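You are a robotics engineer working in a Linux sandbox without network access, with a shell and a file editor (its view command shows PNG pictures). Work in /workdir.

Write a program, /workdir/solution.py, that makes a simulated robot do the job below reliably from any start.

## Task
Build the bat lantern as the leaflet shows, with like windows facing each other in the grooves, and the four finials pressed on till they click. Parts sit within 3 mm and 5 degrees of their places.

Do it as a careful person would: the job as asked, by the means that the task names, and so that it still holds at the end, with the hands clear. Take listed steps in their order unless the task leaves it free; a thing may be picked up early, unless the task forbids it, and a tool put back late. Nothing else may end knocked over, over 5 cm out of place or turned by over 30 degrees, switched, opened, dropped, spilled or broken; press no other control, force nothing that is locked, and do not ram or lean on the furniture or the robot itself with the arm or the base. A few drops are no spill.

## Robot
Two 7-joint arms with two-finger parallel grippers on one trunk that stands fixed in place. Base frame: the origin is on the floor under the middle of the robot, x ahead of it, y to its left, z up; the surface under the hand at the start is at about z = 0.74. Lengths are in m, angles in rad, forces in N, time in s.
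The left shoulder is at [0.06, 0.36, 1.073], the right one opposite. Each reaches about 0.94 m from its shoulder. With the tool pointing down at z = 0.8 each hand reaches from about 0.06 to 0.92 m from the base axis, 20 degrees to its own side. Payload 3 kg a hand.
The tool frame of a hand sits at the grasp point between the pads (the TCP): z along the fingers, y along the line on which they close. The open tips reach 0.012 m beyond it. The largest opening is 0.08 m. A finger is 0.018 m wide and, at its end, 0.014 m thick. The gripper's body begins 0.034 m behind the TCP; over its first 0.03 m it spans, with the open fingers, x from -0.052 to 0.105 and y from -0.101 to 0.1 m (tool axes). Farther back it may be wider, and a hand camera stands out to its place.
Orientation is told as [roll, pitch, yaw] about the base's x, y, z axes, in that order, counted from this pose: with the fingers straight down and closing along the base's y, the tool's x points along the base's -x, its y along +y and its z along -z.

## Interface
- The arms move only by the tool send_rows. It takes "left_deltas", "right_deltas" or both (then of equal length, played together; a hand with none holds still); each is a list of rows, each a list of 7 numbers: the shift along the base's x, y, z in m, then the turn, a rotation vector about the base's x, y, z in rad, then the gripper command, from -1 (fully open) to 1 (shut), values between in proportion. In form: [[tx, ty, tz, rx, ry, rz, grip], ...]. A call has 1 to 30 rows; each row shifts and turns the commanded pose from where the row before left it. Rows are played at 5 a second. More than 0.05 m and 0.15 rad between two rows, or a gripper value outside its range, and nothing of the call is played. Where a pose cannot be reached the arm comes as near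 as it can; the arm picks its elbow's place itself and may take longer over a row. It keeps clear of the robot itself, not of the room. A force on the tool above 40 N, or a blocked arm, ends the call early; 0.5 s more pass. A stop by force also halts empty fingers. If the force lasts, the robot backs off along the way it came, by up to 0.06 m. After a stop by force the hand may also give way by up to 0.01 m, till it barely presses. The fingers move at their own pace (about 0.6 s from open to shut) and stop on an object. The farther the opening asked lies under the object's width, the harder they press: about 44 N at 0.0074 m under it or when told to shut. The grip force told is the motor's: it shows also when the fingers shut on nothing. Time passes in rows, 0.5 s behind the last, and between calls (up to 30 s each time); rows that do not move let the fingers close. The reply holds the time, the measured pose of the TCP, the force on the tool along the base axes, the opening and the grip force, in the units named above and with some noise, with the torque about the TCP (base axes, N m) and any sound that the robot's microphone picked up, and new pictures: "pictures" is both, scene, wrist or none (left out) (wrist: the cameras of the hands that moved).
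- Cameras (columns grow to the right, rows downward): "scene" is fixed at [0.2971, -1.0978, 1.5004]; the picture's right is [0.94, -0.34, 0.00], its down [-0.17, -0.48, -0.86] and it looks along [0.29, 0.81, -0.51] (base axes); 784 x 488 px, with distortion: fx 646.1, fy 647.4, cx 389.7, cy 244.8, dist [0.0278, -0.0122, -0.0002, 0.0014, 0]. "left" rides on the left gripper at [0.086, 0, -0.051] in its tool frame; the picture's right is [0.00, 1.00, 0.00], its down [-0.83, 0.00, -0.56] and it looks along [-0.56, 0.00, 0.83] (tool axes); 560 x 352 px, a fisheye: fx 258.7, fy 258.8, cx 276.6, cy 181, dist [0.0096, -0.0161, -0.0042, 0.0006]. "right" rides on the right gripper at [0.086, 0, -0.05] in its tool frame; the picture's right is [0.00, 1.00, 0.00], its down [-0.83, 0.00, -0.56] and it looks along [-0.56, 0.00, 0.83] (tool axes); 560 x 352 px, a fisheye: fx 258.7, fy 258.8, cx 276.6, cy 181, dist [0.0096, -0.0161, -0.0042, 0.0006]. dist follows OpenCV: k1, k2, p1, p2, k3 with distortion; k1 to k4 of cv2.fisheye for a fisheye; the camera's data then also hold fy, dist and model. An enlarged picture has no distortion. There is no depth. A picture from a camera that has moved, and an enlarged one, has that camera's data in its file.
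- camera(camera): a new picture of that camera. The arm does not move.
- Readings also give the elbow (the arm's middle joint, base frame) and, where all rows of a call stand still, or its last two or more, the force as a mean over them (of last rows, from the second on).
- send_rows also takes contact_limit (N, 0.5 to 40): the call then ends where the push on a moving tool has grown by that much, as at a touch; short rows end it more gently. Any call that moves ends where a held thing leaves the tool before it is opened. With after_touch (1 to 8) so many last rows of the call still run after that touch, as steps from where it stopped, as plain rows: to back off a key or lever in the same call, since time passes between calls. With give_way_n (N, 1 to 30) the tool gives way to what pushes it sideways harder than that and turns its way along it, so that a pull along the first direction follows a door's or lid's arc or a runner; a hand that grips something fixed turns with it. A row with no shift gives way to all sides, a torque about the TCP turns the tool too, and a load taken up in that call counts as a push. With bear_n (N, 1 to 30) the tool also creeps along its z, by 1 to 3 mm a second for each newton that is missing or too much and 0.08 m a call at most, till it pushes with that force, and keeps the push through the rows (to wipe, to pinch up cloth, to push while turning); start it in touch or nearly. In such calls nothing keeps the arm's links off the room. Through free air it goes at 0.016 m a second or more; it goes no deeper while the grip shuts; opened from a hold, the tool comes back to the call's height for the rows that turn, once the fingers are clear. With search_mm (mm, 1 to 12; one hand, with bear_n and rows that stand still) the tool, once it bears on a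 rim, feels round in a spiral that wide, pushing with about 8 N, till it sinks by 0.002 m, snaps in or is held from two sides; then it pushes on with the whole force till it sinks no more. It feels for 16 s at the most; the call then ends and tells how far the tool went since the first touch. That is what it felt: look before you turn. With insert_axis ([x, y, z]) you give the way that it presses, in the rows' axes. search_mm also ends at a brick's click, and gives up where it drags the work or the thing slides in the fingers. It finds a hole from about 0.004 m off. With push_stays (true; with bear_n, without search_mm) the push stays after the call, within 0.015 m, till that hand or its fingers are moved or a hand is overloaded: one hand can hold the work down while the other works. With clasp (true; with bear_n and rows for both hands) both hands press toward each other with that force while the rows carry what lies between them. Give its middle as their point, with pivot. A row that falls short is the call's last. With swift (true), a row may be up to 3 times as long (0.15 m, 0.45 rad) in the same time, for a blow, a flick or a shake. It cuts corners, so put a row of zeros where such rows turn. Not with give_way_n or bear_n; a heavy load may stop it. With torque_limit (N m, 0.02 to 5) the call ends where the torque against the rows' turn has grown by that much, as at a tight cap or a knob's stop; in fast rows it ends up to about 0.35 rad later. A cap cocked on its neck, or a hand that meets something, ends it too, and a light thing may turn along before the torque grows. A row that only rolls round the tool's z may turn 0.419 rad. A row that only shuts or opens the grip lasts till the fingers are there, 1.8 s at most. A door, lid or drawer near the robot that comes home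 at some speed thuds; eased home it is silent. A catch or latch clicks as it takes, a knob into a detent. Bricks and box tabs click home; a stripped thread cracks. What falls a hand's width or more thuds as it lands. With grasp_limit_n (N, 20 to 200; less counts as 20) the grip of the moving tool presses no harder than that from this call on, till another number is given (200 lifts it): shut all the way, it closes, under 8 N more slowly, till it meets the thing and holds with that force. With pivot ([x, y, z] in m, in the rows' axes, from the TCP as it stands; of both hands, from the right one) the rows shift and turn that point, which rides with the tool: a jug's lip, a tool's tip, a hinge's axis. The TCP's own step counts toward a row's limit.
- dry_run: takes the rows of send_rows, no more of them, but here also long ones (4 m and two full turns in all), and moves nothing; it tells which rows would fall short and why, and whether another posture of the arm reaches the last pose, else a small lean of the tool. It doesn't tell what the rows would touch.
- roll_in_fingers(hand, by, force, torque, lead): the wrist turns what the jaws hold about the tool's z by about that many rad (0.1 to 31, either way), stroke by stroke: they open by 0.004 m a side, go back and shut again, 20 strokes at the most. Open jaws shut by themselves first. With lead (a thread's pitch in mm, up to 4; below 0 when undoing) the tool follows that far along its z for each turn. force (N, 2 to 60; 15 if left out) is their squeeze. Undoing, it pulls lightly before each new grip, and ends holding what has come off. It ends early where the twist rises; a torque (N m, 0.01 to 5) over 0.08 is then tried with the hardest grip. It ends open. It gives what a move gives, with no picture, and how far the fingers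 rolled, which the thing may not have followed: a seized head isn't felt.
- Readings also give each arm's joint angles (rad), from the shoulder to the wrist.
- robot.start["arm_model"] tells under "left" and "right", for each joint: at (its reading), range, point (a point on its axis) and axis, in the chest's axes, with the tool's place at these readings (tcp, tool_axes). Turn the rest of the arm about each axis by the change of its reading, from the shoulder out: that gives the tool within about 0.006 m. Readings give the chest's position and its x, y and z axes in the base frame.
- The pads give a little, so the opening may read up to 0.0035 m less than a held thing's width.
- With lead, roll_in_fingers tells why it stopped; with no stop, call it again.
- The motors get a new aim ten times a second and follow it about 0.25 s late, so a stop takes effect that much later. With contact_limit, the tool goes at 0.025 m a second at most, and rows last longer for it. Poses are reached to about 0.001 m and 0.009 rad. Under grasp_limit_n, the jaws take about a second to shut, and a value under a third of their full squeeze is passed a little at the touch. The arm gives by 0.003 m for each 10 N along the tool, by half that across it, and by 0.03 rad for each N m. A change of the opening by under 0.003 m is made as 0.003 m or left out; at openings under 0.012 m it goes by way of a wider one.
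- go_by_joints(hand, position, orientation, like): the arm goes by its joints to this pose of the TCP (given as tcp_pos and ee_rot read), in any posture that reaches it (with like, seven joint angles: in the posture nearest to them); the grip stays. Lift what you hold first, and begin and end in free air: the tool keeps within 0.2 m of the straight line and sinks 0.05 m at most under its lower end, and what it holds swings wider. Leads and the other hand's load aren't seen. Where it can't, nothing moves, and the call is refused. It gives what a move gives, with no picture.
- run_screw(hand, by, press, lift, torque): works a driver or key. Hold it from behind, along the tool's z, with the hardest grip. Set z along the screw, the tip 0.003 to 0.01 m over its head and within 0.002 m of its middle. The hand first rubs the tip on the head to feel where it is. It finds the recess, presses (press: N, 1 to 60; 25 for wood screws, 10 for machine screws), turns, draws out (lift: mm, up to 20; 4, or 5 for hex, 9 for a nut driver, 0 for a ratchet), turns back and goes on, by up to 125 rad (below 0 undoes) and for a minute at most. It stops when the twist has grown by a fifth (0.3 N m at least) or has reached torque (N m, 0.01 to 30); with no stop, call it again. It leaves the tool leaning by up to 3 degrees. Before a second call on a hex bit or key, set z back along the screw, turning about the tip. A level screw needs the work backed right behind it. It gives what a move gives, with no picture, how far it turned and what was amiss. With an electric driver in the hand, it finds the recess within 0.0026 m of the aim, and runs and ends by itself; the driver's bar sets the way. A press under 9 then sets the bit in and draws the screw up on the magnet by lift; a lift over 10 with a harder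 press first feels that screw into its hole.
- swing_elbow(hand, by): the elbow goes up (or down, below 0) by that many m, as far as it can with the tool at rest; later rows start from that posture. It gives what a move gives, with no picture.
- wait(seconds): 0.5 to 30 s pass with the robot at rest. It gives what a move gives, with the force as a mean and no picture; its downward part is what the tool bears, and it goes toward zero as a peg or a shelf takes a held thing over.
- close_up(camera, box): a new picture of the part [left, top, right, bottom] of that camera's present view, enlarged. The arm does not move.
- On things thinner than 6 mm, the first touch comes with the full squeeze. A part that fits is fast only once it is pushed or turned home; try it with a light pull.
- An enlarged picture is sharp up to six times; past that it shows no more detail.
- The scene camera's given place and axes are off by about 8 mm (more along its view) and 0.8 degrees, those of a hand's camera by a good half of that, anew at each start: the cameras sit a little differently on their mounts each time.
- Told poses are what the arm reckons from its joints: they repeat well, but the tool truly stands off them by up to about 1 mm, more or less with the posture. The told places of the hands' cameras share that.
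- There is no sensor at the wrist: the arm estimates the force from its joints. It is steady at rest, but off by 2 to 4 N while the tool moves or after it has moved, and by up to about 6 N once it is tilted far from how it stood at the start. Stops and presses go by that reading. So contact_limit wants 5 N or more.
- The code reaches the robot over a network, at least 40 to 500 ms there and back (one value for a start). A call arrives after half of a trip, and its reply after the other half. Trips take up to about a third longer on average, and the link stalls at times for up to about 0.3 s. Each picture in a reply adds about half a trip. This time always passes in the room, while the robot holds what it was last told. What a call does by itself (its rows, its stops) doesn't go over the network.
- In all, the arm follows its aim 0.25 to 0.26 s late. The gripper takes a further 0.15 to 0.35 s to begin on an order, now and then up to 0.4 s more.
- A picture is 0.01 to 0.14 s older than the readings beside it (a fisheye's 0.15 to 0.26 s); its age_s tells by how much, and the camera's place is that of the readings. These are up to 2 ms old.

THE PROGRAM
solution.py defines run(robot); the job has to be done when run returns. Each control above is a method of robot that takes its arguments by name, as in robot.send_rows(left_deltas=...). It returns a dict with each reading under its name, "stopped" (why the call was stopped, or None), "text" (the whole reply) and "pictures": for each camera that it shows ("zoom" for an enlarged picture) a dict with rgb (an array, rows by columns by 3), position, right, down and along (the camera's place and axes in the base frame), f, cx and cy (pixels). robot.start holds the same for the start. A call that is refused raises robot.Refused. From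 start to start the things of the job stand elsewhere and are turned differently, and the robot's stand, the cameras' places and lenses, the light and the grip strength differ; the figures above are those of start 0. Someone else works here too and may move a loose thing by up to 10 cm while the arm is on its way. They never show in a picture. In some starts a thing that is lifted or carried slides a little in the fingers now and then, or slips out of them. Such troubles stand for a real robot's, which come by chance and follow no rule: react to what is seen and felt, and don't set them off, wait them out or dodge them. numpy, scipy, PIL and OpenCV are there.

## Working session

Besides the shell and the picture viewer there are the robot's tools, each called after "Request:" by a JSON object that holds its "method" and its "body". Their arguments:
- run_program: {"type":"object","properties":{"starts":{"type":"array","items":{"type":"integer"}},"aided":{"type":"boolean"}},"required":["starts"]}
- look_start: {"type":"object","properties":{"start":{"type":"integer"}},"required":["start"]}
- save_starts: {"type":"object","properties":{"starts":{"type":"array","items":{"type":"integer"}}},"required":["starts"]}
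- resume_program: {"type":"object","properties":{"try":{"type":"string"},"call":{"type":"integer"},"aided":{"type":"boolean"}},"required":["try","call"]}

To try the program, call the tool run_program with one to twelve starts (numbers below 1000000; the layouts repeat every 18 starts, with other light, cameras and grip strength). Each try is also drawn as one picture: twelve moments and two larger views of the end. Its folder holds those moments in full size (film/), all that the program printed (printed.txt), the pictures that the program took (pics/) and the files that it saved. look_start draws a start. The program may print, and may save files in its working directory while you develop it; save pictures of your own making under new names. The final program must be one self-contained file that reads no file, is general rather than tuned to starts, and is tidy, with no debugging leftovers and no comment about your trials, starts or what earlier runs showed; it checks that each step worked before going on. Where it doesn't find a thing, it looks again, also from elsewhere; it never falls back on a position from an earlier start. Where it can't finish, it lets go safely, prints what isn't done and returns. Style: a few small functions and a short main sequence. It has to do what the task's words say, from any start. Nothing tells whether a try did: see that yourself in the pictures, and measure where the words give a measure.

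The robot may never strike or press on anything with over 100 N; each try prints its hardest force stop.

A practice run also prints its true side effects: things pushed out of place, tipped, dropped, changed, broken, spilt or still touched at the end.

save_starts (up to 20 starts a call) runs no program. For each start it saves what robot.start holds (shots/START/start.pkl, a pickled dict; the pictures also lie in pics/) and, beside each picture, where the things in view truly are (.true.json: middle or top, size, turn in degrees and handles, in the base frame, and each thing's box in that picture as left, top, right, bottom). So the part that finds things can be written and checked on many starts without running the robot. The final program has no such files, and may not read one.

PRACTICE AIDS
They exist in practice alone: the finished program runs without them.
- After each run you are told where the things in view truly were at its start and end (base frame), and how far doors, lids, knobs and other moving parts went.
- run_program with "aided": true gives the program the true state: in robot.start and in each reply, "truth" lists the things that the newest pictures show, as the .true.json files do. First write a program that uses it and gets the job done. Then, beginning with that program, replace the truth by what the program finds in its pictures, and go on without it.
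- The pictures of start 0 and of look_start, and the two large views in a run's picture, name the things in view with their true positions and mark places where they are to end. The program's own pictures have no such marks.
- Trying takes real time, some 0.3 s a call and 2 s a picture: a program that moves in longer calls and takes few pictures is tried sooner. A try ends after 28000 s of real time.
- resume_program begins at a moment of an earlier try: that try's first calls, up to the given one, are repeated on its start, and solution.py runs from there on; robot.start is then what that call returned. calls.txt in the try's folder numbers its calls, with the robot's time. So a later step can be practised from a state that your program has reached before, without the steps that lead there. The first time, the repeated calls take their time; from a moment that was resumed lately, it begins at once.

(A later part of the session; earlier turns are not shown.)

```bash
cd /workdir; grep -n "TEXT\|PRINT\|END" runs/014_start{0,4,5,7}/log.txt | cut -c1-260 | head -80; head -30 /tmp/p3.txt
```

```text
runs/014_start0/log.txt:70: 220.9       TEXT ['the left tool went since the first touch: [0.0018, -0.0011, -0.0002]']
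runs/014_start0/log.txt:94: 280.9       TEXT ['the left tool went since the first touch: [0.002, 0.001, -0.0005]']
runs/014_start0/log.txt:313: 743.0       TEXT ['heard: snap']
runs/014_start0/log.txt:361: 874.5       TEXT ['heard: snap']
runs/014_start0/log.txt:408:1009.8       TEXT ['heard: snap']
runs/014_start0/log.txt:446:1108.3       TEXT ['heard: snap']
runs/014_start0/log.txt:474:1168.8 PRINT The lantern is built.
runs/014_start0/log.txt:475:1168.8 END real 787 s cpu 158
runs/014_start4/log.txt:109: 238.5       TEXT ['the left tool went since the first touch: [0.0, 0.0016, -0.0079]']
runs/014_start4/log.txt:307: 607.8       TEXT ['heard: snap']
runs/014_start4/log.txt:353: 710.5       TEXT ['heard: snap']
runs/014_start4/log.txt:396: 811.6       TEXT ['heard: snap']
runs/014_start4/log.txt:430: 885.1       TEXT ['heard: snap']
runs/014_start4/log.txt:460: 945.2 PRINT The lantern is built.
runs/014_start4/log.txt:461: 945.2 END real 697 s cpu 168
runs/014_start5/log.txt:68: 217.5       TEXT ['the left tool went since the first touch: [0.0011, -0.0012, -0.0009]']
runs/014_start5/log.txt:295: 654.1       TEXT ['heard: snap']
runs/014_start5/log.txt:331: 742.4       TEXT ['heard: snap']
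runs/014_start5/log.txt:371: 834.8       TEXT ['heard: snap']
runs/014_start5/log.txt:404: 913.8       TEXT ['heard: snap']
runs/014_start5/log.txt:417: 945.4 PRINT the roof slipped out of the fingers
runs/014_start5/log.txt:442:1000.7 PRINT The lantern is built.
runs/014_start5/log.txt:443:1000.7 END real 693 s cpu 147
runs/014_start7/log.txt:290: 602.2       TEXT ['heard: snap']
runs/014_start7/log.txt:352: 760.1 PRINT the finial slipped out of the fingers
runs/014_start7/log.txt:422: 949.7       TEXT ['heard: snap']
runs/014_start7/log.txt:449:1014.2       TEXT ['the right tool went since the first touch: [0.0006, -0.002, -0.0016]']
runs/014_start7/log.txt:464:1051.6       TEXT ['the right tool went since the first touch: [0.0, -0.0032, -0.0001]']
runs/014_start7/log.txt:476:1085.0       TEXT ['the right tool went since the first touch: [0.0009, -0.0022, -0.0005]']
runs/014_start7/log.txt:491:1122.1       TEXT ['the right tool went since the first touch: [0.0003, -0.0024, 0.0001]']
runs/014_start7/log.txt:505:1157.7       TEXT ['the right tool went since the first touch: [0.0024, -0.0013, -0.0001]']
runs/014_start7/log.txt:519:1193.4       TEXT ['the right tool went since the first touch: [0.0015, -0.0012, -0.0003]']
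runs/014_start7/log.txt:523:1197.1 PRINT the roof does not go in
runs/014_start7/log.txt:548:1258.5 PRINT The lantern is built.
runs/014_start7/log.txt:549:1258.5 END real 956 s cpu 176
== post 28 / 40 moves [ 0 10 17  1] time 0.4
   post seed2 L15 #3 at [71. 61.  9.] top140 NONE
   post seed3 L14 #2 at [19. 94.  9.] top34 NONE
   post seed5 L12 #5 at [-30.  94.   9.] top19 NONE
   post seed7 L17 #4 at [-47. -48.  25.] top110 NONE
   post seed14 L2 #5 at [-21.  41.  25.] top-122 NONE
   post seed19 L10 #3 at [ 2. 48. 25.] top-127 pos:l-127/-15>0/-14*(29.9) pos:r0/0>0/0*(21.7) pos:r0/0>0/0*(21.7) pos:r0/0>0/0*(21.7) pos:r0/0>0/0*(21.7)
   post seed22 L13 #3 at [  8. 115.   9.] top165 NONE
   post seed25 L9 #2 at [-20.  72.   9.] top8 NONE
   post seed0 L15 #4 at [-4. 50. 25.] top-155 pos:l-154/45>-89/-45(16.7)
   post seed1 L8 #4 at [-2. 92.  9.] top-172 pos:r10/-14>180/-14*(26.5) pos:r0/0>0/0*(21.8) pos:r0/45>91/-45(11.0)
   post seed4 L13 #5 at [-50. 207.   9.] top64 pos:l63/45>-90/-45(14.0)
== bat window 0 / 34 moves [] time 0.0
   bat window seed0 L15 #7 at [-163.  -15.   -4.] top-180 NONE
   bat window seed1 L8 #7 at [-110.  -10.    2.] top8 NONE
   bat window seed2 L15 #6 at [116. -28.   1.] top-110 NONE
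   bat window seed3 L14 #6 at [116. -39.   2.] top48 NONE
   bat window seed4 L13 #7 at [-127.  -50.    2.] top-60 NONE
   bat window seed5 L12 #7 at [-119.   -4.    2.] top61 NONE
   bat window seed7 L17 #7 at [-96. -43.   2.] top99 NONE
   bat window seed8 L12 #6 at [125. -62.   1.] top-164 NONE
== star window 0 / 32 moves [] time 0.0
   star window seed0 L15 #9 at [-130.  -68.    2.] top-180 NONE
   star window seed2 L15 #8 at [ -42. -253.    2.] top151 NONE
   star window seed3 L14 #8 at [   4. -345.    1.] top173 NONE
   star window seed4 L13 #9 at [110.   7.   2.] top83 NONE
   star window seed5 L12 #9 at [110. -61.   2.] top-7 NONE
   star window seed7 L17 #9 at [ 164. -277.    2.] top80 NONE
   star window seed8 L12 #8 at [  70. -345.    1.] top-128 NONE
   star window seed11 L2 #8 at [ -10. -275.    2.] top-83 NONE
```

```bash
cd /workdir; awk '/=========== finial/{p=1} p' runs/014_start7/log.txt | cut -c1-270 | head -150
```

```text
 518.0 advance =========== finial #11 try 1 call 265
 518.0   -> plan finial w15 left -89/-28>0/44 aside cost 13.2 goal [460.0, 140.0, 741.0]
 531.1    nof#114 FINIAL sh 0.81 (0.81/168) moved [-0.72, 1.36, 0.71] [-2.0, 1.11, -0.23] at [734.6, 73.5, 753.1] rpy[109.8, 87.3, -160.8] TRUTH d[-0.3, -0.5, -0.1] yaw -1.0 tilt 90
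 535.0       play l {'contact_limit': 10} err [0.68, -0.12, 0.36] [-0.24, -0.11, 0.08] z 771.0 F [-1.2, 0.0, 2.4] w 0.0248 
 535.0   -> settle [0.68, -0.12, 0.36]
 536.9       play l {'contact_limit': 8} err [-0.12, 0.28, 0.36] [-0.24, -0.11, 0.08] z 763.0 F [-1.4, 0.1, 2.5] w 0.0248 
 541.0   -> pick w 0.0139
 546.0    nof#115 LANTERN sh 0.90 (0.90/2770) moved [1.76, 1.95, 1.42] [0.02, 0.02, -0.03] at [653.8, -9.2, 746.3] rpy[-0.0, 0.0, 2.4] TRUTH d[-0.2, -0.2, 0.3] yaw -87.0 tilt 0
 546.0    nof#116 FINIAL sh 0.87 (0.79/100 0.94/119) moved [-0.16, -0.3, 0.76] [-0.36, 1.95, 0.3] at [459.0, 139.9, 771.5] rpy[-0.6, -12.7, 0.7] TRUTH d[-0.4, 0.0, 1.3] yaw 14.0 tilt 14
 551.2       play l {'contact_limit': 7} err [0.58, -0.48, 0.7] [-0.07, 0.03, 0.02] z 756.2 F [-1.2, 0.9, 5.6] w 0.0137 
 554.9    nof#117 FINIAL sh 0.84 (0.85/162) moved [1.35, 0.14, 1.99] [0.17, -0.11, -2.21] at [460.9, 140.5, 740.9] rpy[0.2, -0.3, -2.2] TRUTH d[-1.2, -0.5, 0.9] yaw 15.0 tilt 0
 554.9 advance =========== finial #11 try 2 call 282
 554.9   -> plan finial w15 right 27/0>32/0 seat cost 4.3 goal [694.0, -50.0, 859.0]
 569.6    nof#118 FINIAL sh 0.81 (0.80/192) moved [-0.97, -1.14, -0.88] [-0.8, 1.03, -0.01] at [459.9, 139.4, 740.0] rpy[-0.7, 0.7, -2.2] TRUTH d[-1.9, -1.5, -0.0] yaw 15.0 tilt 0
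 573.8       play r {'contact_limit': 10} err [1.3, 0.15, 0.02] [-0.02, 0.14, 0.01] z 762.0 F [0.6, 0.4, 1.4] w 0.0249 
 575.1       play r {'contact_limit': 10} err [0.2, -0.05, 0.22] [-0.02, 0.14, 0.01] z 762.2 F [-0.5, -0.3, 0.4] w 0.0249 
 575.1   -> settle [0.2, -0.05, 0.22]
 577.0       play r {'contact_limit': 8} err [-0.5, -0.55, 0.12] [-0.19, -0.27, -0.04] z 754.1 F [-0.1, 0.4, 0.3] w 0.0249 
 581.0   -> pick w 0.0139
 584.8    nof#119 LANTERN sh 0.76 (0.75/2005) moved [0.6, 1.63, 0.18] [0.02, 0.01, 0.02] at [652.6, -9.5, 745.0] rpy[0.0, 0.0, 2.4] TRUTH d[-1.4, -0.5, -1.0] yaw -87.0 tilt 0
 584.8    nof#120 LANTERN sh 0.93 (0.94/2758) moved [0.99, -0.56, 0.64] [-0.01, -0.0, 0.23] at [653.6, -10.1, 745.7] rpy[0.0, 0.0, 2.6] TRUTH d[-0.4, -1.1, -0.3] yaw -87.0 tilt 0
 584.8    nof#121 FINIAL sh 0.90 (0.91/124 -) moved [1.06, 0.66, -1.05] [0.41, 0.39, 0.01] at [695.0, -48.3, 892.4] rpy[0.6, -0.1, 32.3] TRUTH d[-1.0, -0.4, -0.6] yaw 19.0 tilt 1
 584.8    nof#122 FRAME sh 0.90 (0.88/700 0.92/779) moved [-0.02, 0.06, 0.02] [-0.05, -0.02, 0.1] at [652.8, -9.8, 856.0] rpy[-0.0, -0.0, 2.6] TRUTH d[-1.2, 0.2, -1.0] yaw -87.0 tilt 0
 584.8   -> aim goal [694.6, -48.0, 859.0] rpy[0.0, 0.0, 32.6] hold [-1.7, -0.0, 15.7] rpy[-179.4, -0.1, 180.0]
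 590.6       play r {'contact_limit': 10} err [0.57, -0.0, -0.2] [0.16, 0.04, 0.18] z 886.5 F [-0.2, 0.2, 1.0] w 0.0139 
 592.0       play r {'contact_limit': 10} err [-0.63, -0.1, -0.3] [-0.52, 0.14, 0.24] z 886.4 F [0.6, -0.8, 1.0] w 0.0139 
 593.3       play r {'contact_limit': 10} err [0.47, -0.2, 0.1] [0.16, 0.03, -0.28] z 886.8 F [-0.2, -0.5, 1.0] w 0.0139 
 594.7       play r {'contact_limit': 10} err [-0.03, -0.3, 0.3] [0.19, -0.01, 0.18] z 887.0 F [-0.7, -0.2, 0.0] w 0.0139 
 594.7   -> settle [-0.03, -0.24, 0.3]
 598.7       play r {'contact_limit': 7} err [0.6, 0.9, 7.85] [0.0, 0.0, 0.0] z 876.1 F [-0.1, -0.5, 1.4] w 0.0139 stopped in row 16 (right hand): the force on the tool changed by as much as was asked; the comm
 602.2       TEXT ['heard: snap']
 602.2       play r {'contact_limit': 20} err [1.9, 0.5, 11.0] [0.21, -0.54, -0.0] z 874.7 F [-1.7, -1.3, 19.8] w 0.0139 
 605.8       play r {'contact_limit': 32} err [1.1, 0.8, 12.42] [0.31, -0.27, 0.12] z 871.9 F [-1.7, 0.2, 4.4] w 0.0139 stopped in row 15 (right hand): the force on the tool passed its limit at 40 N (the readings ar
 605.8   -> push_in True off [3.79, 2.1, -2.77] [0.72, -0.83, 0.3]
 609.5    nof#123 LANTERN sh 0.79 (0.79/1960) moved [0.84, -0.06, 0.05] [-0.0, 0.04, -0.15] at [653.5, -9.6, 744.9] rpy[-0.0, 0.0, 2.3] TRUTH d[-0.5, -0.6, -1.1] yaw -87.0 tilt 0
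 609.5    nof#124 LANTERN sh 0.94 (0.94/2700) moved [0.28, -0.19, 0.96] [-0.01, 0.0, 0.42] at [653.7, -9.8, 745.9] rpy[-0.0, 0.0, 2.7] TRUTH d[-0.3, -0.8, -0.1] yaw -87.0 tilt 0
 609.5    nof#125 FINIAL sh 0.90 (0.83/184 0.97/168) moved [0.75, 0.39, 0.3] [0.21, 0.49, 0.09] at [695.3, -47.6, 859.3] rpy[0.2, 0.5, 2.7] TRUTH d[-0.6, -0.6, -0.7] yaw 18.0 tilt 0
 609.5 advance =========== finial #12 try 1 call 306
 609.5   -> plan finial w15 left -15/5>180/0 aside cost 22.2 goal [451.0, 21.0, 746.0]
 622.4    nof#126 FINIAL sh 0.83 (0.83/172) moved [0.05, -0.83, 1.42] [-0.27, -2.88, -3.09] at [696.9, 268.9, 753.7] rpy[35.7, 86.8, -162.3] TRUTH d[-0.5, 0.3, 1.2] yaw 72.0 tilt 90
 626.3       play l {'contact_limit': 10} err [-0.46, -0.17, -0.2] [0.21, 0.15, 0.24] z 768.5 F [0.9, 1.7, 3.9] w 0.0237 
 626.3   -> settle [-0.46, -0.17, -0.2]
 628.1       play l {'contact_limit': 8} err [-0.26, -0.07, 0.6] [-0.17, -0.09, -0.21] z 761.3 F [1.3, 1.8, 3.0] w 0.0237 
 632.3   -> pick w 0.0140
 642.0    nof#127 LANTERN sh 0.92 (0.92/2882) moved [1.09, 0.8, 1.52] [0.04, 0.03, 0.06] at [654.6, -8.8, 746.4] rpy[0.0, 0.1, 2.3] TRUTH d[0.6, 0.2, 0.4] yaw -87.0 tilt 0
 642.0    nof#128 FINIAL sh 0.75 (0.81/113 0.67/86) moved [-0.15, 0.05, 2.54] [-0.15, 2.93, 0.12] at [449.5, 20.0, 779.5] rpy[-179.9, -86.8, 0.1] TRUTH d[0.5, 0.1, -0.1] yaw -86.0 tilt 93
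 647.5       play l {'contact_limit': 7} err [0.29, -0.11, 0.86] [0.03, -0.17, -0.2] z 753.0 F [-1.8, 2.6, 5.4] w 0.014 
 648.6       play l {} err  z 752.9 F [-0.3, 2.0, 1.1] w 0.0239 stopped in row 1 (left hand): the force on the tool passed its limit at 40 N (the readings are 
 650.6    nof#129 FINIAL sh 0.79 (0.79/172) moved [0.63, 0.13, 0.69] [-0.31, -0.18, -0.13] at [451.5, 20.6, 747.0] rpy[59.4, -89.6, 120.5] TRUTH d[0.5, -0.4, 0.1] yaw -90.0 tilt 90
 650.6 advance =========== finial #12 try 2 call 324
 650.6   -> plan finial w15 left 179/-29>0/44 aside cost 13.1 goal [460.0, 140.0, 741.0]
 655.6    nof#130 FINIAL sh 0.83 (0.82/167) moved [-0.52, 0.25, 0.29] [-2.76, 1.34, 0.09] at [451.0, 20.9, 747.3] rpy[110.6, -86.7, 69.3] TRUTH d[-0.1, -0.1, 0.1] yaw -90.0 tilt 90
 659.5       play l {'contact_limit': 10} err [0.64, 0.37, -0.32] [-0.02, 0.18, 0.05] z 764.8 F [-1.6, 0.8, 0.7] w 0.0239 
 659.5   -> settle [0.64, 0.37, -0.32]
 661.2       play l {'contact_limit': 8} err [-0.16, -0.13, -0.32] [-0.01, 0.29, 0.05] z 756.8 F [-0.6, -0.8, 0.9] w 0.0239 
 665.3   -> pick w 0.0140
 673.1    nof#131 LANTERN sh 0.92 (0.92/2882) moved [1.13, 0.7, 1.49] [0.03, 0.02, 0.05] at [654.6, -8.9, 746.4] rpy[0.0, 0.1, 2.3] TRUTH d[0.6, 0.1, 0.4] yaw -87.0 tilt 0
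 673.1    nof#132 FINIAL sh 0.78 (0.85/104 0.74/113) moved [0.9, 0.72, 1.45] [1.04, 0.9, 0.19] at [459.3, 141.2, 772.3] rpy[0.7, -13.8, -0.2] TRUTH d[-1.3, 0.1, 1.0] yaw 38.0 tilt 13
 678.5       play l {'contact_limit': 7} err [0.31, -0.17, 0.8] [-0.04, -0.09, -0.13] z 755.7 F [-1.4, -2.3, 3.4] w 0.014 
 681.8    nof#133 FINIAL sh 0.82 (0.82/162) moved [1.26, -0.88, 1.56] [0.38, 0.18, 3.32] at [460.8, 139.5, 740.4] rpy[0.4, -0.0, 3.3] TRUTH d[-0.2, -0.6, 0.4] yaw 37.0 tilt 0
 681.8 advance =========== finial #12 try 3 call 341
 681.8   -> plan finial w15 right 33/0>32/0 seat cost 4.4 goal [692.0, 32.0, 859.0]
 695.9    nof#134 FINIAL sh 0.73 (0.74/168) moved [-0.69, -1.19, -0.26] [0.35, -1.56, 0.25] at [460.1, 138.3, 740.2] rpy[0.6, -1.6, 3.6] TRUTH d[-1.2, -1.8, 0.2] yaw 37.0 tilt 0
 700.0       play r {'contact_limit': 10} err [0.97, -0.04, 0.63] [0.07, 0.01, -0.29] z 762.8 F [-0.3, 0.2, 1.1] w 0.0239 
 701.4       play r {'contact_limit': 10} err [-0.73, 0.46, 0.23] [0.07, 0.01, 0.29] z 762.4 F [0.5, 0.1, 0.5] w 0.0239 
 702.7       play r {'contact_limit': 10} err [-0.03, -0.64, -0.57] [0.0, 0.11, -0.17] z 761.6 F [-0.1, -0.6, 0.4] w 0.0239 
 702.7   -> settle [-0.03, -0.64, -0.57]
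 704.5       play r {'contact_limit': 8} err [0.27, 0.86, -0.27] [0.0, 0.11, -0.17] z 753.9 F [-0.2, 0.3, 0.2] w 0.0239 
 708.5   -> pick w 0.0143
 711.9    nof#135 LANTERN sh 0.76 (0.76/1368) moved [-0.26, 0.28, -0.01] [0.01, -0.0, -0.0] at [653.2, -9.3, 744.8] rpy[0.0, -0.0, 2.3] TRUTH d[-0.8, -0.3, -1.2] yaw -87.0 tilt 0
 711.9    nof#136 LANTERN sh 0.94 (0.94/2869) moved [0.66, -0.04, 0.95] [-0.02, 0.02, 0.45] at [653.9, -9.4, 745.8] rpy[-0.0, 0.0, 2.7] TRUTH d[-0.1, -0.4, -0.2] yaw -87.0 tilt 0
 711.9    nof#137 FINIAL sh 0.84 (0.82/139 -) moved [1.36, 0.49, -0.68] [-1.26, 0.83, 0.11] at [693.8, 32.3, 891.6] rpy[-0.9, 1.2, 32.2] TRUTH d[-0.1, -0.4, -1.4] yaw 36.0 tilt 1
 711.9    nof#138 FRAME sh 0.96 (0.99/508 0.95/752) moved [0.04, 0.04, -0.0] [-0.04, 0.09, -0.01] at [653.4, -9.6, 855.8] rpy[-0.1, 0.0, 2.4] TRUTH d[-0.6, -0.6, -1.2] yaw -87.0 tilt 0
 711.9   -> aim goal [691.7, 32.1, 858.8] rpy[0.0, 0.0, 32.4] hold [-0.7, -0.3, 14.4] rpy[179.4, -1.4, 179.9]
 717.8       play r {'contact_limit': 10} err [-0.22, 0.15, 0.48] [-0.15, 0.25, -0.11] z 885.7 F [-0.4, -0.2, 0.8] w 0.0143 
 717.8   -> settle [-0.28, 0.11, 0.47]
 721.8       play r {'contact_limit': 7} err [0.8, 0.5, 8.12] [0.07, -0.22, -0.12] z 874.9 F [-0.2, 0.2, 1.9] w 0.0143 stopped in row 16 (right hand): the force on the tool changed by as much as was asked; the comm
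 725.3       play r {'contact_limit': 20} err [1.0, 0.4, 9.28] [0.1, -0.48, -0.0] z 871.5 F [-0.4, 0.3, 16.6] w 0.014 
 729.1       play r {'contact_limit': 32} err [1.8, 0.8, 13.39] [0.13, -0.32, -0.0] z 871.4 F [-2.8, -1.5, 37.0] w 0.014 
 729.1   -> push_in True off [3.58, 1.88, -1.81] [0.16, -0.78, -0.23]
 733.7       play r {} err [-4.1, -1.3, -23.9] [-0.05, 1.05, 0.01] z 897.9 F [0.2, 0.6, 0.4] w 0.0239 
 733.7    nof#139 LANTERN sh 0.77 (0.77/1312) moved [-0.56, 0.3, 0.32] [-0.01, -0.03, -0.01] at [652.6, -9.0, 745.2] rpy[-0.0, -0.0, 2.3] TRUTH d[-2.4, -0.0, -0.8] yaw -87.0 tilt 0
 733.7    nof#140 LANTERN sh 0.93 (0.93/2813) moved [1.64, -0.36, 0.35] [-0.01, -0.0, 0.38] at [654.3, -9.4, 745.5] rpy[-0.0, -0.0, 2.6] TRUTH d[-0.7, -0.4, -0.5] yaw -87.0 tilt 0
 733.7    nof#141 FINIAL sh 0.72 (0.71/175 0.70/110) moved [-0.31, 0.67, 1.84] [-0.85, -0.4, 0.53] at [691.4, 32.8, 860.7] rpy[-0.9, -0.4, 3.0] TRUTH d[-0.7, -0.1, -0.3] yaw 48.0 tilt 0
 733.7 advance =========== finial #13 try 1 call 363
 733.7   -> plan finial w15 left -80/43>-90/-29 aside cost 13.6 goal [457.0, 143.0, 741.0]
 747.7    nof#142 FINIAL sh 0.82 (0.82/191) moved [0.11, -0.1, 2.91] [1.03, -0.23, 1.59] at [761.6, 319.9, 755.2] rpy[-64.2, 88.3, -141.2] TRUTH d[0.1, 0.2, 2.4] yaw 13.0 tilt 90
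 751.7       play l {'contact_limit': 10} err [-0.59, -0.81, 0.17] [-0.04, -0.11, -0.05] z 772.7 F [-1.0, -0.5, -0.8] w 0.0239 
 753.0       play l {'contact_limit': 10} err [0.41, 0.59, 0.67] [0.44, 0.12, -0.16] z 773.2 F [0.2, 2.7, 0.4] w 0.0239 
 753.0   -> settle [0.41, 0.59, 0.67]
 754.9       play l {'contact_limit': 8} err [0.11, -0.11, -0.63] [0.16, 0.02, 0.2] z 763.9 F [-1.6, 2.6, 0.3] w 0.0239 
 758.7   -> pick w 0.0137
 760.1 PRINT the finial slipped out of the fingers
 765.6 advance =========== finial #13 try 2 call 376
 765.6 search ['finial']
 771.6    nof#143 LANTERN sh 0.89 (0.89/3001) moved [2.48, 0.8, 1.56] [0.05, 0.02, 0.07] at [655.1, -8.2, 746.7] rpy[0.0, -0.0, 2.3] TRUTH d[0.1, 0.8, 0.7] yaw -87.0 tilt 0
 771.6    rest#144 FINIAL sh 0.80 (0.90/146 0.64/182) moved [0.0, 0.0, 0.0] [0.0, 0.0, 0.0] at [755.7, 317.4, 752.3] rpy[-62.5, 84.7, -141.7] TRUTH d[-0.2, -0.4, -0.2] yaw 12.0 tilt 90
 771.6   -> plan finial w15 left -83/42>-120/-30 aside cost 13.8 goal [458.0, 143.0, 741.0]
 781.8    nof#145 FINIAL sh 0.83 (0.83/190) moved [-0.32, 0.39, 2.86] [1.58, 0.49, 1.67] at [755.4, 317.8, 755.2] rpy[-80.7, 85.1, -158.2] TRUTH d[-0.2, 0.1, 2.3] yaw 12.0 tilt 90
 785.7       play l {'contact_limit': 10} err [0.58, -0.5, 0.34] [-0.03, 0.15, -0.26] z 774.3 F [-0.8, 1.8, 0.4] w 0.0251 
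 785.7   -> settle [0.58, -0.5, 0.34]
 787.7       play l {'contact_limit': 8} err [-0.32, 0.1, -0.26] [0.13, -0.21, 0.24] z 765.7 F [-0.9, 0.8, -0.2] w 0.0251 
 791.7   -> pick w 0.0139
 796.7    nof#146 LANTERN sh 0.91 (0.91/3001) moved [2.61, 0.65, 1.23] [0.02, 0.02, 0.02] at [655.3, -8.4, 746.4] rpy[0.0, -0.0, 2.3] TRUTH d[0.3, 0.6, 0.4] yaw -87.0 tilt 0
 796.7    nof#147 FINIAL sh 0.52 (0.52/196 0.53/143) moved [0.42, 1.85, 0.11] [-0.3, -0.31, -0.37] at [458.5, 143.7, 770.5] rpy[0.4, 14.9, -120.4] TRUTH d[0.0, 0.3, 0.2] yaw 32.0 tilt 16
 802.3       play l {'contact_limit': 7} err [0.38, 0.39, 0.43] [0.08, 0.16, 0.11] z 756.9 F [0.5, 0.0, 1.4] w 0.0139 stopped in row 6 (left hand): the force on the tool changed by as much as was asked; the comman
 805.4    nof#148 FINIAL sh 0.79 (0.78/168) moved [0.02, -0.32, 1.19] [-1.48, 0.77, 1.72] at [458.1, 142.5, 740.1] rpy[0.0, -1.5, -118.3] TRUTH d[0.3, -0.2, 0.1] yaw 33.0 tilt 0
 805.4 advance =========== finial #13 try 3 call 397
 805.4   -> plan finial w15 right 31/1>32/0 seat cost 4.2 goal [615.0, -51.0, 859.0]
 819.3    nof#149 FINIAL sh 0.84 (0.84/192) moved [-1.03, -1.32, 0.18] [0.41, 0.78, 0.17] at [457.1, 141.2, 740.2] rpy[-0.8, -1.5, -118.1] TRUTH d[-0.6, -1.6, 0.2] yaw 33.0 tilt 0
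 823.3       play r {'contact_limit': 10} err [0.54, -0.25, 0.56] [0.24, -0.12, 0.01] z 762.8 F [0.5, 0.3, -0.4] w 0.0239 
 823.3   -> settle [0.54, -0.25, 0.56]
 825.2       play r {'contact_limit': 8} err [0.64, -0.65, 0.06] [-0.21, 0.07, 0.02] z 754.3 F [-0.5, 0.1, 0.9] w 0.0239 
 829.1   -> pick w 0.0143
 832.7    nof#150 LANTERN sh 0.87 (0.88/2405) moved [0.97, -0.87, 0.11] [-0.07, -0.08, 0.12] at [653.6, -9.9, 745.0] rpy[-0.1, -0.1, 2.4] TRUTH d[-1.4, -0.9, -1.0] yaw -87.0 tilt 0
 832.7    nof#151 LANTERN sh 0.92 (0.92/2980) moved [0.69, -0.02, 0.49] [0.0, 0.0, 0.27] at [654.3, -9.9, 745.5] rpy[-0.1, -0.1, 2.6] TRUTH d[-0.7, -0.9, -0.5] yaw -87.0 tilt 0
 832.7    nof#152 FINIAL sh 0.89 (0.90/129 -) moved [0.97, 0.48, -0.51] [0.66, -1.56, -0.05] at [615.6, -50.4, 892.9] rpy[-0.4, -1.9, 32.1] TRUTH d[-0.7, -0.5, -1.1] yaw 34.0 tilt 2
 832.7    nof#153 FRAME sh 0.92 (0.94/569 0.91/723) moved [-0.15, 0.19, 0.05] [0.12, 0.05, 0.07] at [653.6, -9.8, 856.0] rpy[-0.0, 0.0, 2.6] TRUTH d[-0.4, -0.8, -1.0] yaw -87.0 tilt 0
 832.7   -> aim goal [615.4, -51.6, 859.0] rpy[0.0, 0.0, 32.6] hold [-0.9, -0.1, 14.7] rpy[179.7, 1.7, -180.0]
 837.9       play r {'contact_limit': 10} err [0.38, -0.12, -0.8] [-0.08, 0.14, -0.06] z 884.9 F [0.7, 0.8, -0.4] w 0.0143 
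 837.9   -> settle [0.34, -0.14, -0.81]
 841.5       play r {'contact_limit': 7} err [0.8, 0.1, 8.04] [0.0, 0.0, 0.0] z 875.3 F [0.4, 0.2, 1.3] w 0.0143 stopped in row 14 (right hand): the force on the tool changed by as much as was asked; the comm
 845.0       play r {'contact_limit': 20} err [0.7, 0.7, 8.59] [0.1, -0.48, -0.11] z 871.3 F [-0.1, -0.6, 16.9] w 0.0144 
 848.5       play r {'contact_limit': 32} err [3.7, 1.7, 13.5] [0.52, -0.82, 0.0] z 872.0 F [-0.5, 0.1, 4.6] w 0.0144 stopped in row 14 (right hand): the force on the tool passed its limit at 42 N (the readings ar
 848.5   -> push_in True off [5.87, 2.52, -1.69] [0.55, -1.16, -0.17]
 852.6    nof#154 LANTERN sh 0.84 (0.84/2539) moved [0.27, 0.15, 0.34] [-0.11, 0.02, 0.06] at [653.9, -9.7, 745.2] rpy[-0.1, 0.0, 2.4] TRUTH d[-1.1, -0.7, -0.8] yaw -87.0 tilt 0
 852.6    nof#155 LANTERN sh 0.92 (0.92/2924) moved [0.99, -0.28, -0.09] [0.01, -0.01, 0.32] at [654.9, -10.0, 745.1] rpy[-0.1, 0.0, 2.8] TRUTH d[-0.1, -1.0, -0.9] yaw -87.0 tilt 0
 852.6    nof#156 FINIAL sh 0.79 (0.81/188 0.76/166) moved [0.87, -0.06, 1.97] [-0.61, -0.26, 0.13] at [616.3, -51.6, 861.0] rpy[-0.6, -0.2, 2.7] TRUTH d[-0.8, -0.5, -0.0] yaw 36.0 tilt 0
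 852.6 advance =========== finial #14 try 1 call 417
 852.6   -> plan finial w15 left -87/-18>-27/0 seat cost 4.2 goal [612.0, 29.0, 859.0]
 866.2    nof#157 FINIAL sh 0.39 (0.39/188) moved [-4.34, -3.78, -1.08] [4.15, 1.24, -4.83] at [664.1, 316.9, 743.0] rpy[-11.3, 11.7, -4.3] TRUTH d[-5.6, -5.1, 0.6] yaw -45.0 tilt 90
 866.2 search ['finial']
 872.3    nof#158 LANTERN sh 0.89 (0.89/3078) moved [1.3, 1.44, 1.44] [0.05, 0.03, -0.02] at [655.2, -8.3, 746.6] rpy[-0.1, 0.1, 2.4] TRUTH d[0.2, 0.7, 0.6] yaw -87.0 tilt 0
 872.3    rest#159 FINIAL sh 0.74 (0.76/247 0.74/242) moved [0.0, 0.0, 0.0] [0.0, 0.0, 0.0] at [664.6, 316.0, 752.3] rpy[-8.9, 87.3, 38.1] TRUTH d[0.1, 0.0, -0.1] yaw -45.0 tilt 90
 872.3   -> plan finial w15 left 46/42>-90/-29 aside cost 13.2 goal [457.0, 143.0, 741.0]
 881.0    nof#160 FINIAL sh 0.82 (0.81/190) moved [-1.05, -0.46, 2.63] [-1.43, 1.06, -1.35] at [663.6, 315.5, 755.0] rpy[-34.3, 88.9, 11.3] TRUTH d[-0.7, -0.6, 2.1] yaw -45.0 tilt 90
 884.9       play l {'contact_limit': 10} err [0.38, 0.39, -0.55] [0.14, -0.1, 0.09] z 771.3 F [-1.6, -0.3, 1.0] w 0.0251 
 884.9   -> settle [0.38, 0.39, -0.55]
 886.6       play l {'contact_limit': 8} err [0.88, 0.49, -0.75] [0.14, -0.1, 0.09] z 763.1 F [-2.4, -0.1, 0.4] w 0.0251 
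 890.7   -> pick w 0.0139
 897.0    nof#161 LANTERN sh 0.89 (0.89/3078) moved [1.31, 1.3, 1.43] [0.03, 0.02, -0.05] at [655.2, -8.4, 746.6] rpy[-0.1, 0.0, 2.4] TRUTH d[0.2, 0.6, 0.6] yaw -87.0 tilt 0
 897.0    nof#162 FINIAL sh 0.70 (0.54/192 0.92/147) moved [0.29, -0.5, 0.45] [-0.09, -0.63, -0.08] at [455.5, 142.4, 771.1] rpy[0.6, 14.8, -89.8] TRUTH d[0.4, 0.6, -0.3] yaw 106.0 tilt 15
 902.8       play l {'contact_limit': 7} err [-0.49, -0.12, 0.61] [-0.12, 0.21, 0.05] z 757.3 F [-0.2, 1.8, 0.4] w 0.0137 stopped in row 6 (left hand): the force on the tool changed by as much as was asked; the comman
 906.1    nof#163 FINIAL sh 0.71 (0.71/168) moved [-0.95, -0.44, 1.48] [-0.56, -0.44, -5.65] at [455.7, 142.8, 740.4] rpy[0.5, -0.4, -95.7] TRUTH d[-0.3, -0.1, 0.4] yaw 106.0 tilt 0
 906.1 advance =========== finial #14 try 2 call 442
 906.1   -> plan finial w15 right 24/0>32/0 seat cost 4.2 goal [612.0, 29.0, 859.0]
 919.7    nof#164 FINIAL sh 0.83 (0.83/192) moved [-1.55, -1.37, -0.62] [-0.32, 1.93, 0.36] at [454.2, 141.4, 739.7] rpy[-1.4, -0.9, -95.3] TRUTH d[-1.5, -1.4, -0.3] yaw 106.0 tilt 0
 923.9       play r {'contact_limit': 10} err [0.35, -0.11, 0.47] [0.22, -0.09, 0.09] z 762.2 F [-0.3, -0.3, 0.5] w 0.0244 
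 923.9   -> settle [0.35, -0.11, 0.47]
 925.8       play r {'contact_limit': 8} err [0.05, 0.19, -0.03] [0.22, -0.09, 0.09] z 753.7 F [-0.4, 0.7, 0.9] w 0.0244 
```

```bash
cd /workdir; for s in 0 4 5 7; do echo == $s; awk '/=========== finial/{p=1} /=========== roof/{p=0} p' runs/014_start$s/log.txt | grep -A9 "\-> aim" | grep -v "settle\|limit': 10\|LANTERN" | cut -c1-200;  awk '/=========== finial/{p=1} /=========== roof/{p=0} p' runs/014_start$s/log.txt | grep -B3 -A3 "push_in" | grep "push_in\|FINIAL\|limit': [23]" | cut -c1-200 >/dev/null; done
```

```text
== 0
 723.7   -> aim goal [699.7, -70.8, 860.1] rpy[0.0, 0.0, -29.9] hold [-0.5, -0.1, 14.8] rpy[179.7, -2.2, 179.9]
 739.5       play l {'contact_limit': 7} err [0.5, -0.6, 7.43] [-0.11, -0.2, 0.0] z 875.8 F [-1.0, 0.4, 1.9] w 0.0137 stopped in row 18 (left hand): the force on the tool changed by as much as was ask
 743.0       TEXT ['heard: snap']
 743.0       play l {'contact_limit': 20} err [1.4, -0.9, 10.28] [-0.28, -0.37, 0.05] z 874.1 F [-1.1, 0.0, 17.5] w 0.0137 
 747.1       play l {'contact_limit': 32} err [2.0, -1.2, 12.79] [-0.45, -0.2, -0.07] z 872.4 F [-2.3, 0.4, 36.8] w 0.0134 
--
 857.0   -> aim goal [700.9, 8.8, 860.2] rpy[0.0, 0.0, 29.8] hold [-1.8, -0.2, 14.0] rpy[179.7, -0.0, 180.0]
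 870.7       play r {'contact_limit': 7} err [0.7, 0.4, 8.01] [0.11, -0.2, -0.0] z 875.7 F [-0.5, 0.2, 1.7] w 0.0139 stopped in row 16 (right hand): the force on the tool changed by as much as was ask
 874.5       TEXT ['heard: snap']
 874.5       play r {'contact_limit': 20} err [1.5, 1.4, 10.96] [0.31, -0.55, -0.0] z 874.1 F [-2.1, -1.1, 18.4] w 0.0139 
 878.8       play r {'contact_limit': 32} err [1.4, 0.9, 13.58] [0.03, -0.51, -0.0] z 872.5 F [-3.1, -3.9, 38.5] w 0.0139 
 878.8   -> push_in True off [4.03, 2.6, -1.6] [0.23, -1.11, -0.01]
--
 994.6   -> aim goal [621.7, -70.7, 860.2] rpy[0.0, 0.0, 29.9] hold [-1.7, -0.1, 13.7] rpy[180.0, 1.6, 179.9]
1006.1       play r {'contact_limit': 7} err [0.1, -0.1, 8.0] [0.0, 0.0, 0.0] z 875.5 F [0.3, -1.1, 1.7] w 0.0139 stopped in row 16 (right hand): the force on the tool changed by as much as was asked;
1009.8       TEXT ['heard: snap']
1009.8       play r {'contact_limit': 20} err [1.8, 1.2, 11.35] [0.25, -0.65, 0.0] z 874.3 F [-0.4, -0.2, 0.8] w 0.0139 stopped in row 14 (right hand): the force on the tool changed by as much as was 
1014.2       play r {'contact_limit': 32} err [2.7, 0.7, 14.07] [0.4, -0.69, -0.0] z 872.8 F [-5.7, -3.0, 28.1] w 0.0139 
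1014.2   -> push_in True off [4.89, 2.02, -1.11] [0.57, -1.24, 0.21]
1019.0       play r {} err [-2.0, -0.5, -14.9] [-0.34, 0.59, 0.0] z 908.2 F [-0.4, -0.1, 0.4] w 0.024 
--
1089.7   -> aim goal [621.7, 9.2, 860.1] rpy[0.0, 0.0, 29.9] hold [-0.9, -0.1, 14.9] rpy[-180.0, -0.3, 180.0]
1104.6       play r {'contact_limit': 7} err [0.3, 0.4, 7.93] [0.06, -0.1, -0.11] z 876.5 F [-0.5, -0.3, 2.5] w 0.0134 stopped in row 18 (right hand): the force on the tool changed by as much as was a
1108.3       TEXT ['heard: snap']
1108.3       play r {'contact_limit': 20} err [1.6, 1.4, 10.79] [0.34, -0.6, 0.11] z 874.8 F [-1.4, -0.9, 21.6] w 0.0134 
1112.5       play r {'contact_limit': 32} err [1.8, 1.8, 12.8] [-0.11, -0.39, -0.12] z 872.6 F [-4.0, -3.1, 40.3] w 0.0137 
== 4
 593.5   -> aim goal [700.8, -118.7, 859.2] rpy[0.0, 0.0, -30.6] hold [0.8, 0.0, 14.5] rpy[-179.8, -0.8, 179.8]
 603.9       play l {'contact_limit': 7} err [0.1, -0.7, 9.72] [0.07, -0.11, 0.0] z 877.0 F [-0.4, 1.1, 1.9] w 0.0136 stopped in row 15 (left hand): the force on the tool changed by as much as was ask
 607.8       TEXT ['heard: snap']
 607.8       play l {'contact_limit': 20} err [1.2, -1.3, 12.87] [-0.51, -0.63, -0.0] z 875.6 F [-1.9, 1.5, 20.7] w 0.0136 
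 612.0       play l {'contact_limit': 32} err [2.8, -1.2, 14.37] [0.0, -0.33, 0.12] z 872.9 F [-0.5, 0.6, 3.9] w 0.0138 stopped in row 18 (left hand): the force on the tool passed its limit at 40 N (t
 612.0   -> push_in True off [4.58, -3.06, -0.83] [-0.69, -1.1, 0.16]
--
 697.3   -> aim goal [701.6, -39.1, 859.6] rpy[0.0, 0.0, -30.7] hold [-0.1, -0.3, 13.6] rpy[179.1, 2.2, 180.0]
 706.9       play l {'contact_limit': 7} err [0.8, -0.7, 8.84] [0.0, 0.0, 0.0] z 875.6 F [0.0, -1.2, 2.8] w 0.0136 stopped in row 15 (left hand): the force on the tool changed by as much as was asked;
 710.5       TEXT ['heard: snap']
 710.5       play l {'contact_limit': 20} err [1.0, -0.7, 11.49] [-0.37, -0.51, 0.0] z 873.7 F [-1.3, 0.9, 21.1] w 0.0136 
 714.5       play l {'contact_limit': 32} err [3.9, -1.1, 14.89] [-0.9, -0.06, -0.1] z 872.9 F [-2.4, 0.9, 5.7] w 0.0136 stopped in row 17 (left hand): the force on the tool passed its limit at 41 N (
 714.5   -> push_in True off [5.97, -3.06, -0.31] [-1.12, -0.76, -0.51]
--
 797.3   -> aim goal [621.3, -117.8, 860.0] rpy[0.0, 0.0, -30.4] hold [1.3, -0.2, 14.2] rpy[179.4, -0.7, -180.0]
 808.0       play l {'contact_limit': 7} err [0.4, -0.4, 8.47] [0.0, 0.0, 0.0] z 876.2 F [0.3, 0.7, 1.6] w 0.0138 stopped in row 15 (left hand): the force on the tool changed by as much as was asked; 
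 811.6       TEXT ['heard: snap']
 811.6       play l {'contact_limit': 20} err [0.5, -1.1, 11.12] [-0.49, -0.51, -0.0] z 874.3 F [-1.0, 0.8, 18.1] w 0.0136 
 815.7       play l {'contact_limit': 32} err [1.6, -1.3, 13.3] [-0.05, -0.31, 0.0] z 872.3 F [-3.1, 3.1, 40.0] w 0.0138 
 815.7   -> push_in True off [2.79, -3.05, -1.9] [-0.36, -0.4, 0.16]
--
 871.4   -> aim goal [622.8, -38.7, 859.7] rpy[0.0, 0.0, -30.6] hold [-0.3, -0.1, 13.8] rpy[179.6, 0.7, 180.0]
 881.5       play l {'contact_limit': 7} err [0.6, -0.4, 8.18] [0.0, 0.0, 0.0] z 875.2 F [-0.7, 0.5, 1.8] w 0.014 stopped in row 15 (left hand): the force on the tool changed by as much as was asked; 
 885.1       TEXT ['heard: snap']
 885.1       play l {'contact_limit': 20} err [0.8, -1.3, 10.63] [-0.31, -0.41, 0.0] z 873.1 F [0.1, -0.2, 1.8] w 0.014 stopped in row 14 (left hand): the force on the tool changed by as much as was a
 889.0       play l {'contact_limit': 32} err [2.1, -1.2, 14.04] [-0.56, -0.6, 0.0] z 872.3 F [-4.0, 2.3, 26.9] w 0.014 
 889.0   -> push_in True off [3.49, -3.16, -1.16] [-0.66, -0.91, -0.14]
 892.9       play l {} err [-2.0, 1.6, -15.0] [0.65, 0.42, -0.0] z 907.6 F [-0.8, 0.8, 0.8] w 0.0242 
== 5
 636.0   -> aim goal [733.7, -23.0, 860.3] rpy[0.0, 0.0, -30.9] hold [0.2, -0.1, 13.7] rpy[-179.9, 1.3, -180.0]
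 650.5       play l {'contact_limit': 7} err [0.1, -1.0, 8.39] [0.0, 0.0, 0.0] z 875.9 F [0.2, 0.7, 1.5] w 0.0141 stopped in row 17 (left hand): the force on the tool changed by as much as was asked; 
 654.1       TEXT ['heard: snap']
 654.1       play l {'contact_limit': 20} err [0.8, -0.3, 10.44] [0.0, -0.33, -0.06] z 873.4 F [-0.9, -0.1, 16.4] w 0.0138 
 658.1       play l {'contact_limit': 32} err [2.1, -1.2, 13.44] [-0.21, -0.34, -0.06] z 872.2 F [-3.6, 0.2, 37.4] w 0.0138 
--
 724.0   -> aim goal [735.0, 56.1, 859.9] rpy[0.0, 0.0, -30.5] hold [0.1, -0.3, 16.6] rpy[179.8, -5.5, 180.0]
 734.7       play l {'contact_limit': 7} err [0.5, 0.1, 7.52] [0.0, 0.0, 0.11] z 877.5 F [0.9, -1.2, 2.9] w 0.0134 stopped in row 18 (left hand): the force on the tool changed by as much as was asked;
 738.2       play l {'contact_limit': 20} err [1.1, -0.5, 11.37] [-0.16, -0.5, -0.1] z 876.8 F [-0.6, 0.5, 16.7] w 0.0134 
 742.4       TEXT ['heard: snap']
 742.4       play l {'contact_limit': 32} err [1.6, -1.0, 11.69] [-0.49, -0.04, -0.04] z 872.9 F [-2.6, 1.8, 36.3] w 0.0138 
 742.4   -> push_in True off [3.34, -1.2, -3.5] [-0.52, -0.71, -0.01]
 746.5       play l {} err [-3.3, 1.9, -23.9] [0.62, 0.5, 0.03] z 899.3 F [0.2, 1.1, -0.7] w 0.0237 
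--
 819.3   -> aim goal [655.5, -22.6, 860.2] rpy[0.0, 0.0, -31.3] hold [0.6, -0.2, 13.1] rpy[179.7, 3.3, 179.9]
 831.3       play l {'contact_limit': 7} err [0.4, -0.3, 8.3] [0.0, 0.0, 0.0] z 875.1 F [1.2, -2.1, 2.6] w 0.0138 stopped in row 14 (left hand): the force on the tool changed by as much as was asked; 
 834.8       TEXT ['heard: snap']
 834.8       play l {'contact_limit': 20} err [0.6, -2.0, 11.05] [-0.34, -0.46, -0.11] z 873.3 F [-0.7, -0.4, 20.5] w 0.0138 
 838.9       play l {'contact_limit': 32} err [3.2, -1.5, 14.94] [-0.45, -0.86, -0.0] z 873.0 F [-1.2, -0.4, 4.3] w 0.0138 stopped in row 17 (left hand): the force on the tool passed its limit at 42 N
 838.9   -> push_in True off [4.85, -3.85, -0.28] [-0.64, -0.98, 0.25]
--
 899.7   -> aim goal [657.2, 56.1, 860.1] rpy[0.0, 0.0, -30.3] hold [-0.8, -0.1, 13.9] rpy[180.0, 1.9, -179.9]
 910.2       play l {'contact_limit': 7} err [0.5, -0.5, 7.82] [0.06, 0.1, 0.06] z 875.4 F [0.5, -0.8, 2.1] w 0.0141 stopped in row 15 (left hand): the force on the tool changed by as much as was aske
 913.8       TEXT ['heard: snap']
 913.8       play l {'contact_limit': 20} err [1.3, -0.8, 9.97] [-0.37, -0.18, 0.01] z 873.0 F [-0.4, 0.1, 19.0] w 0.0138 
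 917.8       play l {'contact_limit': 32} err [3.1, -0.6, 14.07] [-0.44, -0.54, 0.0] z 872.9 F [-5.9, 0.8, 5.3] w 0.0138 stopped in row 16 (left hand): the force on the tool passed its limit at 42 N (
 917.8   -> push_in True off [4.9, -2.3, -1.12] [-0.66, -0.87, 0.11]
== 7
 584.8   -> aim goal [694.6, -48.0, 859.0] rpy[0.0, 0.0, 32.6] hold [-1.7, -0.0, 15.7] rpy[-179.4, -0.1, 180.0]
 598.7       play r {'contact_limit': 7} err [0.6, 0.9, 7.85] [0.0, 0.0, 0.0] z 876.1 F [-0.1, -0.5, 1.4] w 0.0139 stopped in row 16 (right hand): the force on the tool changed by as much as was asked
 602.2       TEXT ['heard: snap']
 602.2       play r {'contact_limit': 20} err [1.9, 0.5, 11.0] [0.21, -0.54, -0.0] z 874.7 F [-1.7, -1.3, 19.8] w 0.0139 
 605.8       play r {'contact_limit': 32} err [1.1, 0.8, 12.42] [0.31, -0.27, 0.12] z 871.9 F [-1.7, 0.2, 4.4] w 0.0139 stopped in row 15 (right hand): the force on the tool passed its limit at 40 N (
--
 711.9   -> aim goal [691.7, 32.1, 858.8] rpy[0.0, 0.0, 32.4] hold [-0.7, -0.3, 14.4] rpy[179.4, -1.4, 179.9]
 721.8       play r {'contact_limit': 7} err [0.8, 0.5, 8.12] [0.07, -0.22, -0.12] z 874.9 F [-0.2, 0.2, 1.9] w 0.0143 stopped in row 16 (right hand): the force on the tool changed by as much as was a
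 725.3       play r {'contact_limit': 20} err [1.0, 0.4, 9.28] [0.1, -0.48, -0.0] z 871.5 F [-0.4, 0.3, 16.6] w 0.014 
 729.1       play r {'contact_limit': 32} err [1.8, 0.8, 13.39] [0.13, -0.32, -0.0] z 871.4 F [-2.8, -1.5, 37.0] w 0.014 
 729.1   -> push_in True off [3.58, 1.88, -1.81] [0.16, -0.78, -0.23]
 733.7       play r {} err [-4.1, -1.3, -23.9] [-0.05, 1.05, 0.01] z 897.9 F [0.2, 0.6, 0.4] w 0.0239 
--
 832.7   -> aim goal [615.4, -51.6, 859.0] rpy[0.0, 0.0, 32.6] hold [-0.9, -0.1, 14.7] rpy[179.7, 1.7, -180.0]
 841.5       play r {'contact_limit': 7} err [0.8, 0.1, 8.04] [0.0, 0.0, 0.0] z 875.3 F [0.4, 0.2, 1.3] w 0.0143 stopped in row 14 (right hand): the force on the tool changed by as much as was asked; 
 845.0       play r {'contact_limit': 20} err [0.7, 0.7, 8.59] [0.1, -0.48, -0.11] z 871.3 F [-0.1, -0.6, 16.9] w 0.0144 
 848.5       play r {'contact_limit': 32} err [3.7, 1.7, 13.5] [0.52, -0.82, 0.0] z 872.0 F [-0.5, 0.1, 4.6] w 0.0144 stopped in row 14 (right hand): the force on the tool passed its limit at 42 N (th
 848.5   -> push_in True off [5.87, 2.52, -1.69] [0.55, -1.16, -0.17]
 852.6    nof#156 FINIAL sh 0.79 (0.81/188 0.76/166) moved [0.87, -0.06, 1.97] [-0.61, -0.26, 0.13] at [616.3, -51.6, 861.0] rpy[-0.6, -0.2, 2.7] TRUTH d[-0.8, -0.5, -0.0] yaw 36.0 tilt 0
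--
 933.0   -> aim goal [612.3, 29.0, 859.0] rpy[0.0, 0.0, 32.5] hold [-1.8, -0.0, 14.2] rpy[-179.8, 0.7, 180.0]
 946.2       play r {'contact_limit': 7} err [0.3, 0.0, 7.76] [0.0, 0.0, 0.0] z 874.5 F [0.5, -0.1, 1.2] w 0.0141 stopped in row 15 (right hand): the force on the tool changed by as much as was asked;
 949.7       TEXT ['heard: snap']
 949.7       play r {'contact_limit': 20} err [0.6, 1.3, 9.01] [0.28, -0.44, -0.06] z 871.2 F [-1.2, -1.1, 15.3] w 0.0139 
 953.5       play r {'contact_limit': 32} err [1.6, 1.2, 13.12] [-0.2, -0.33, 0.06] z 871.1 F [-5.7, -4.2, 36.9] w 0.0139 
```

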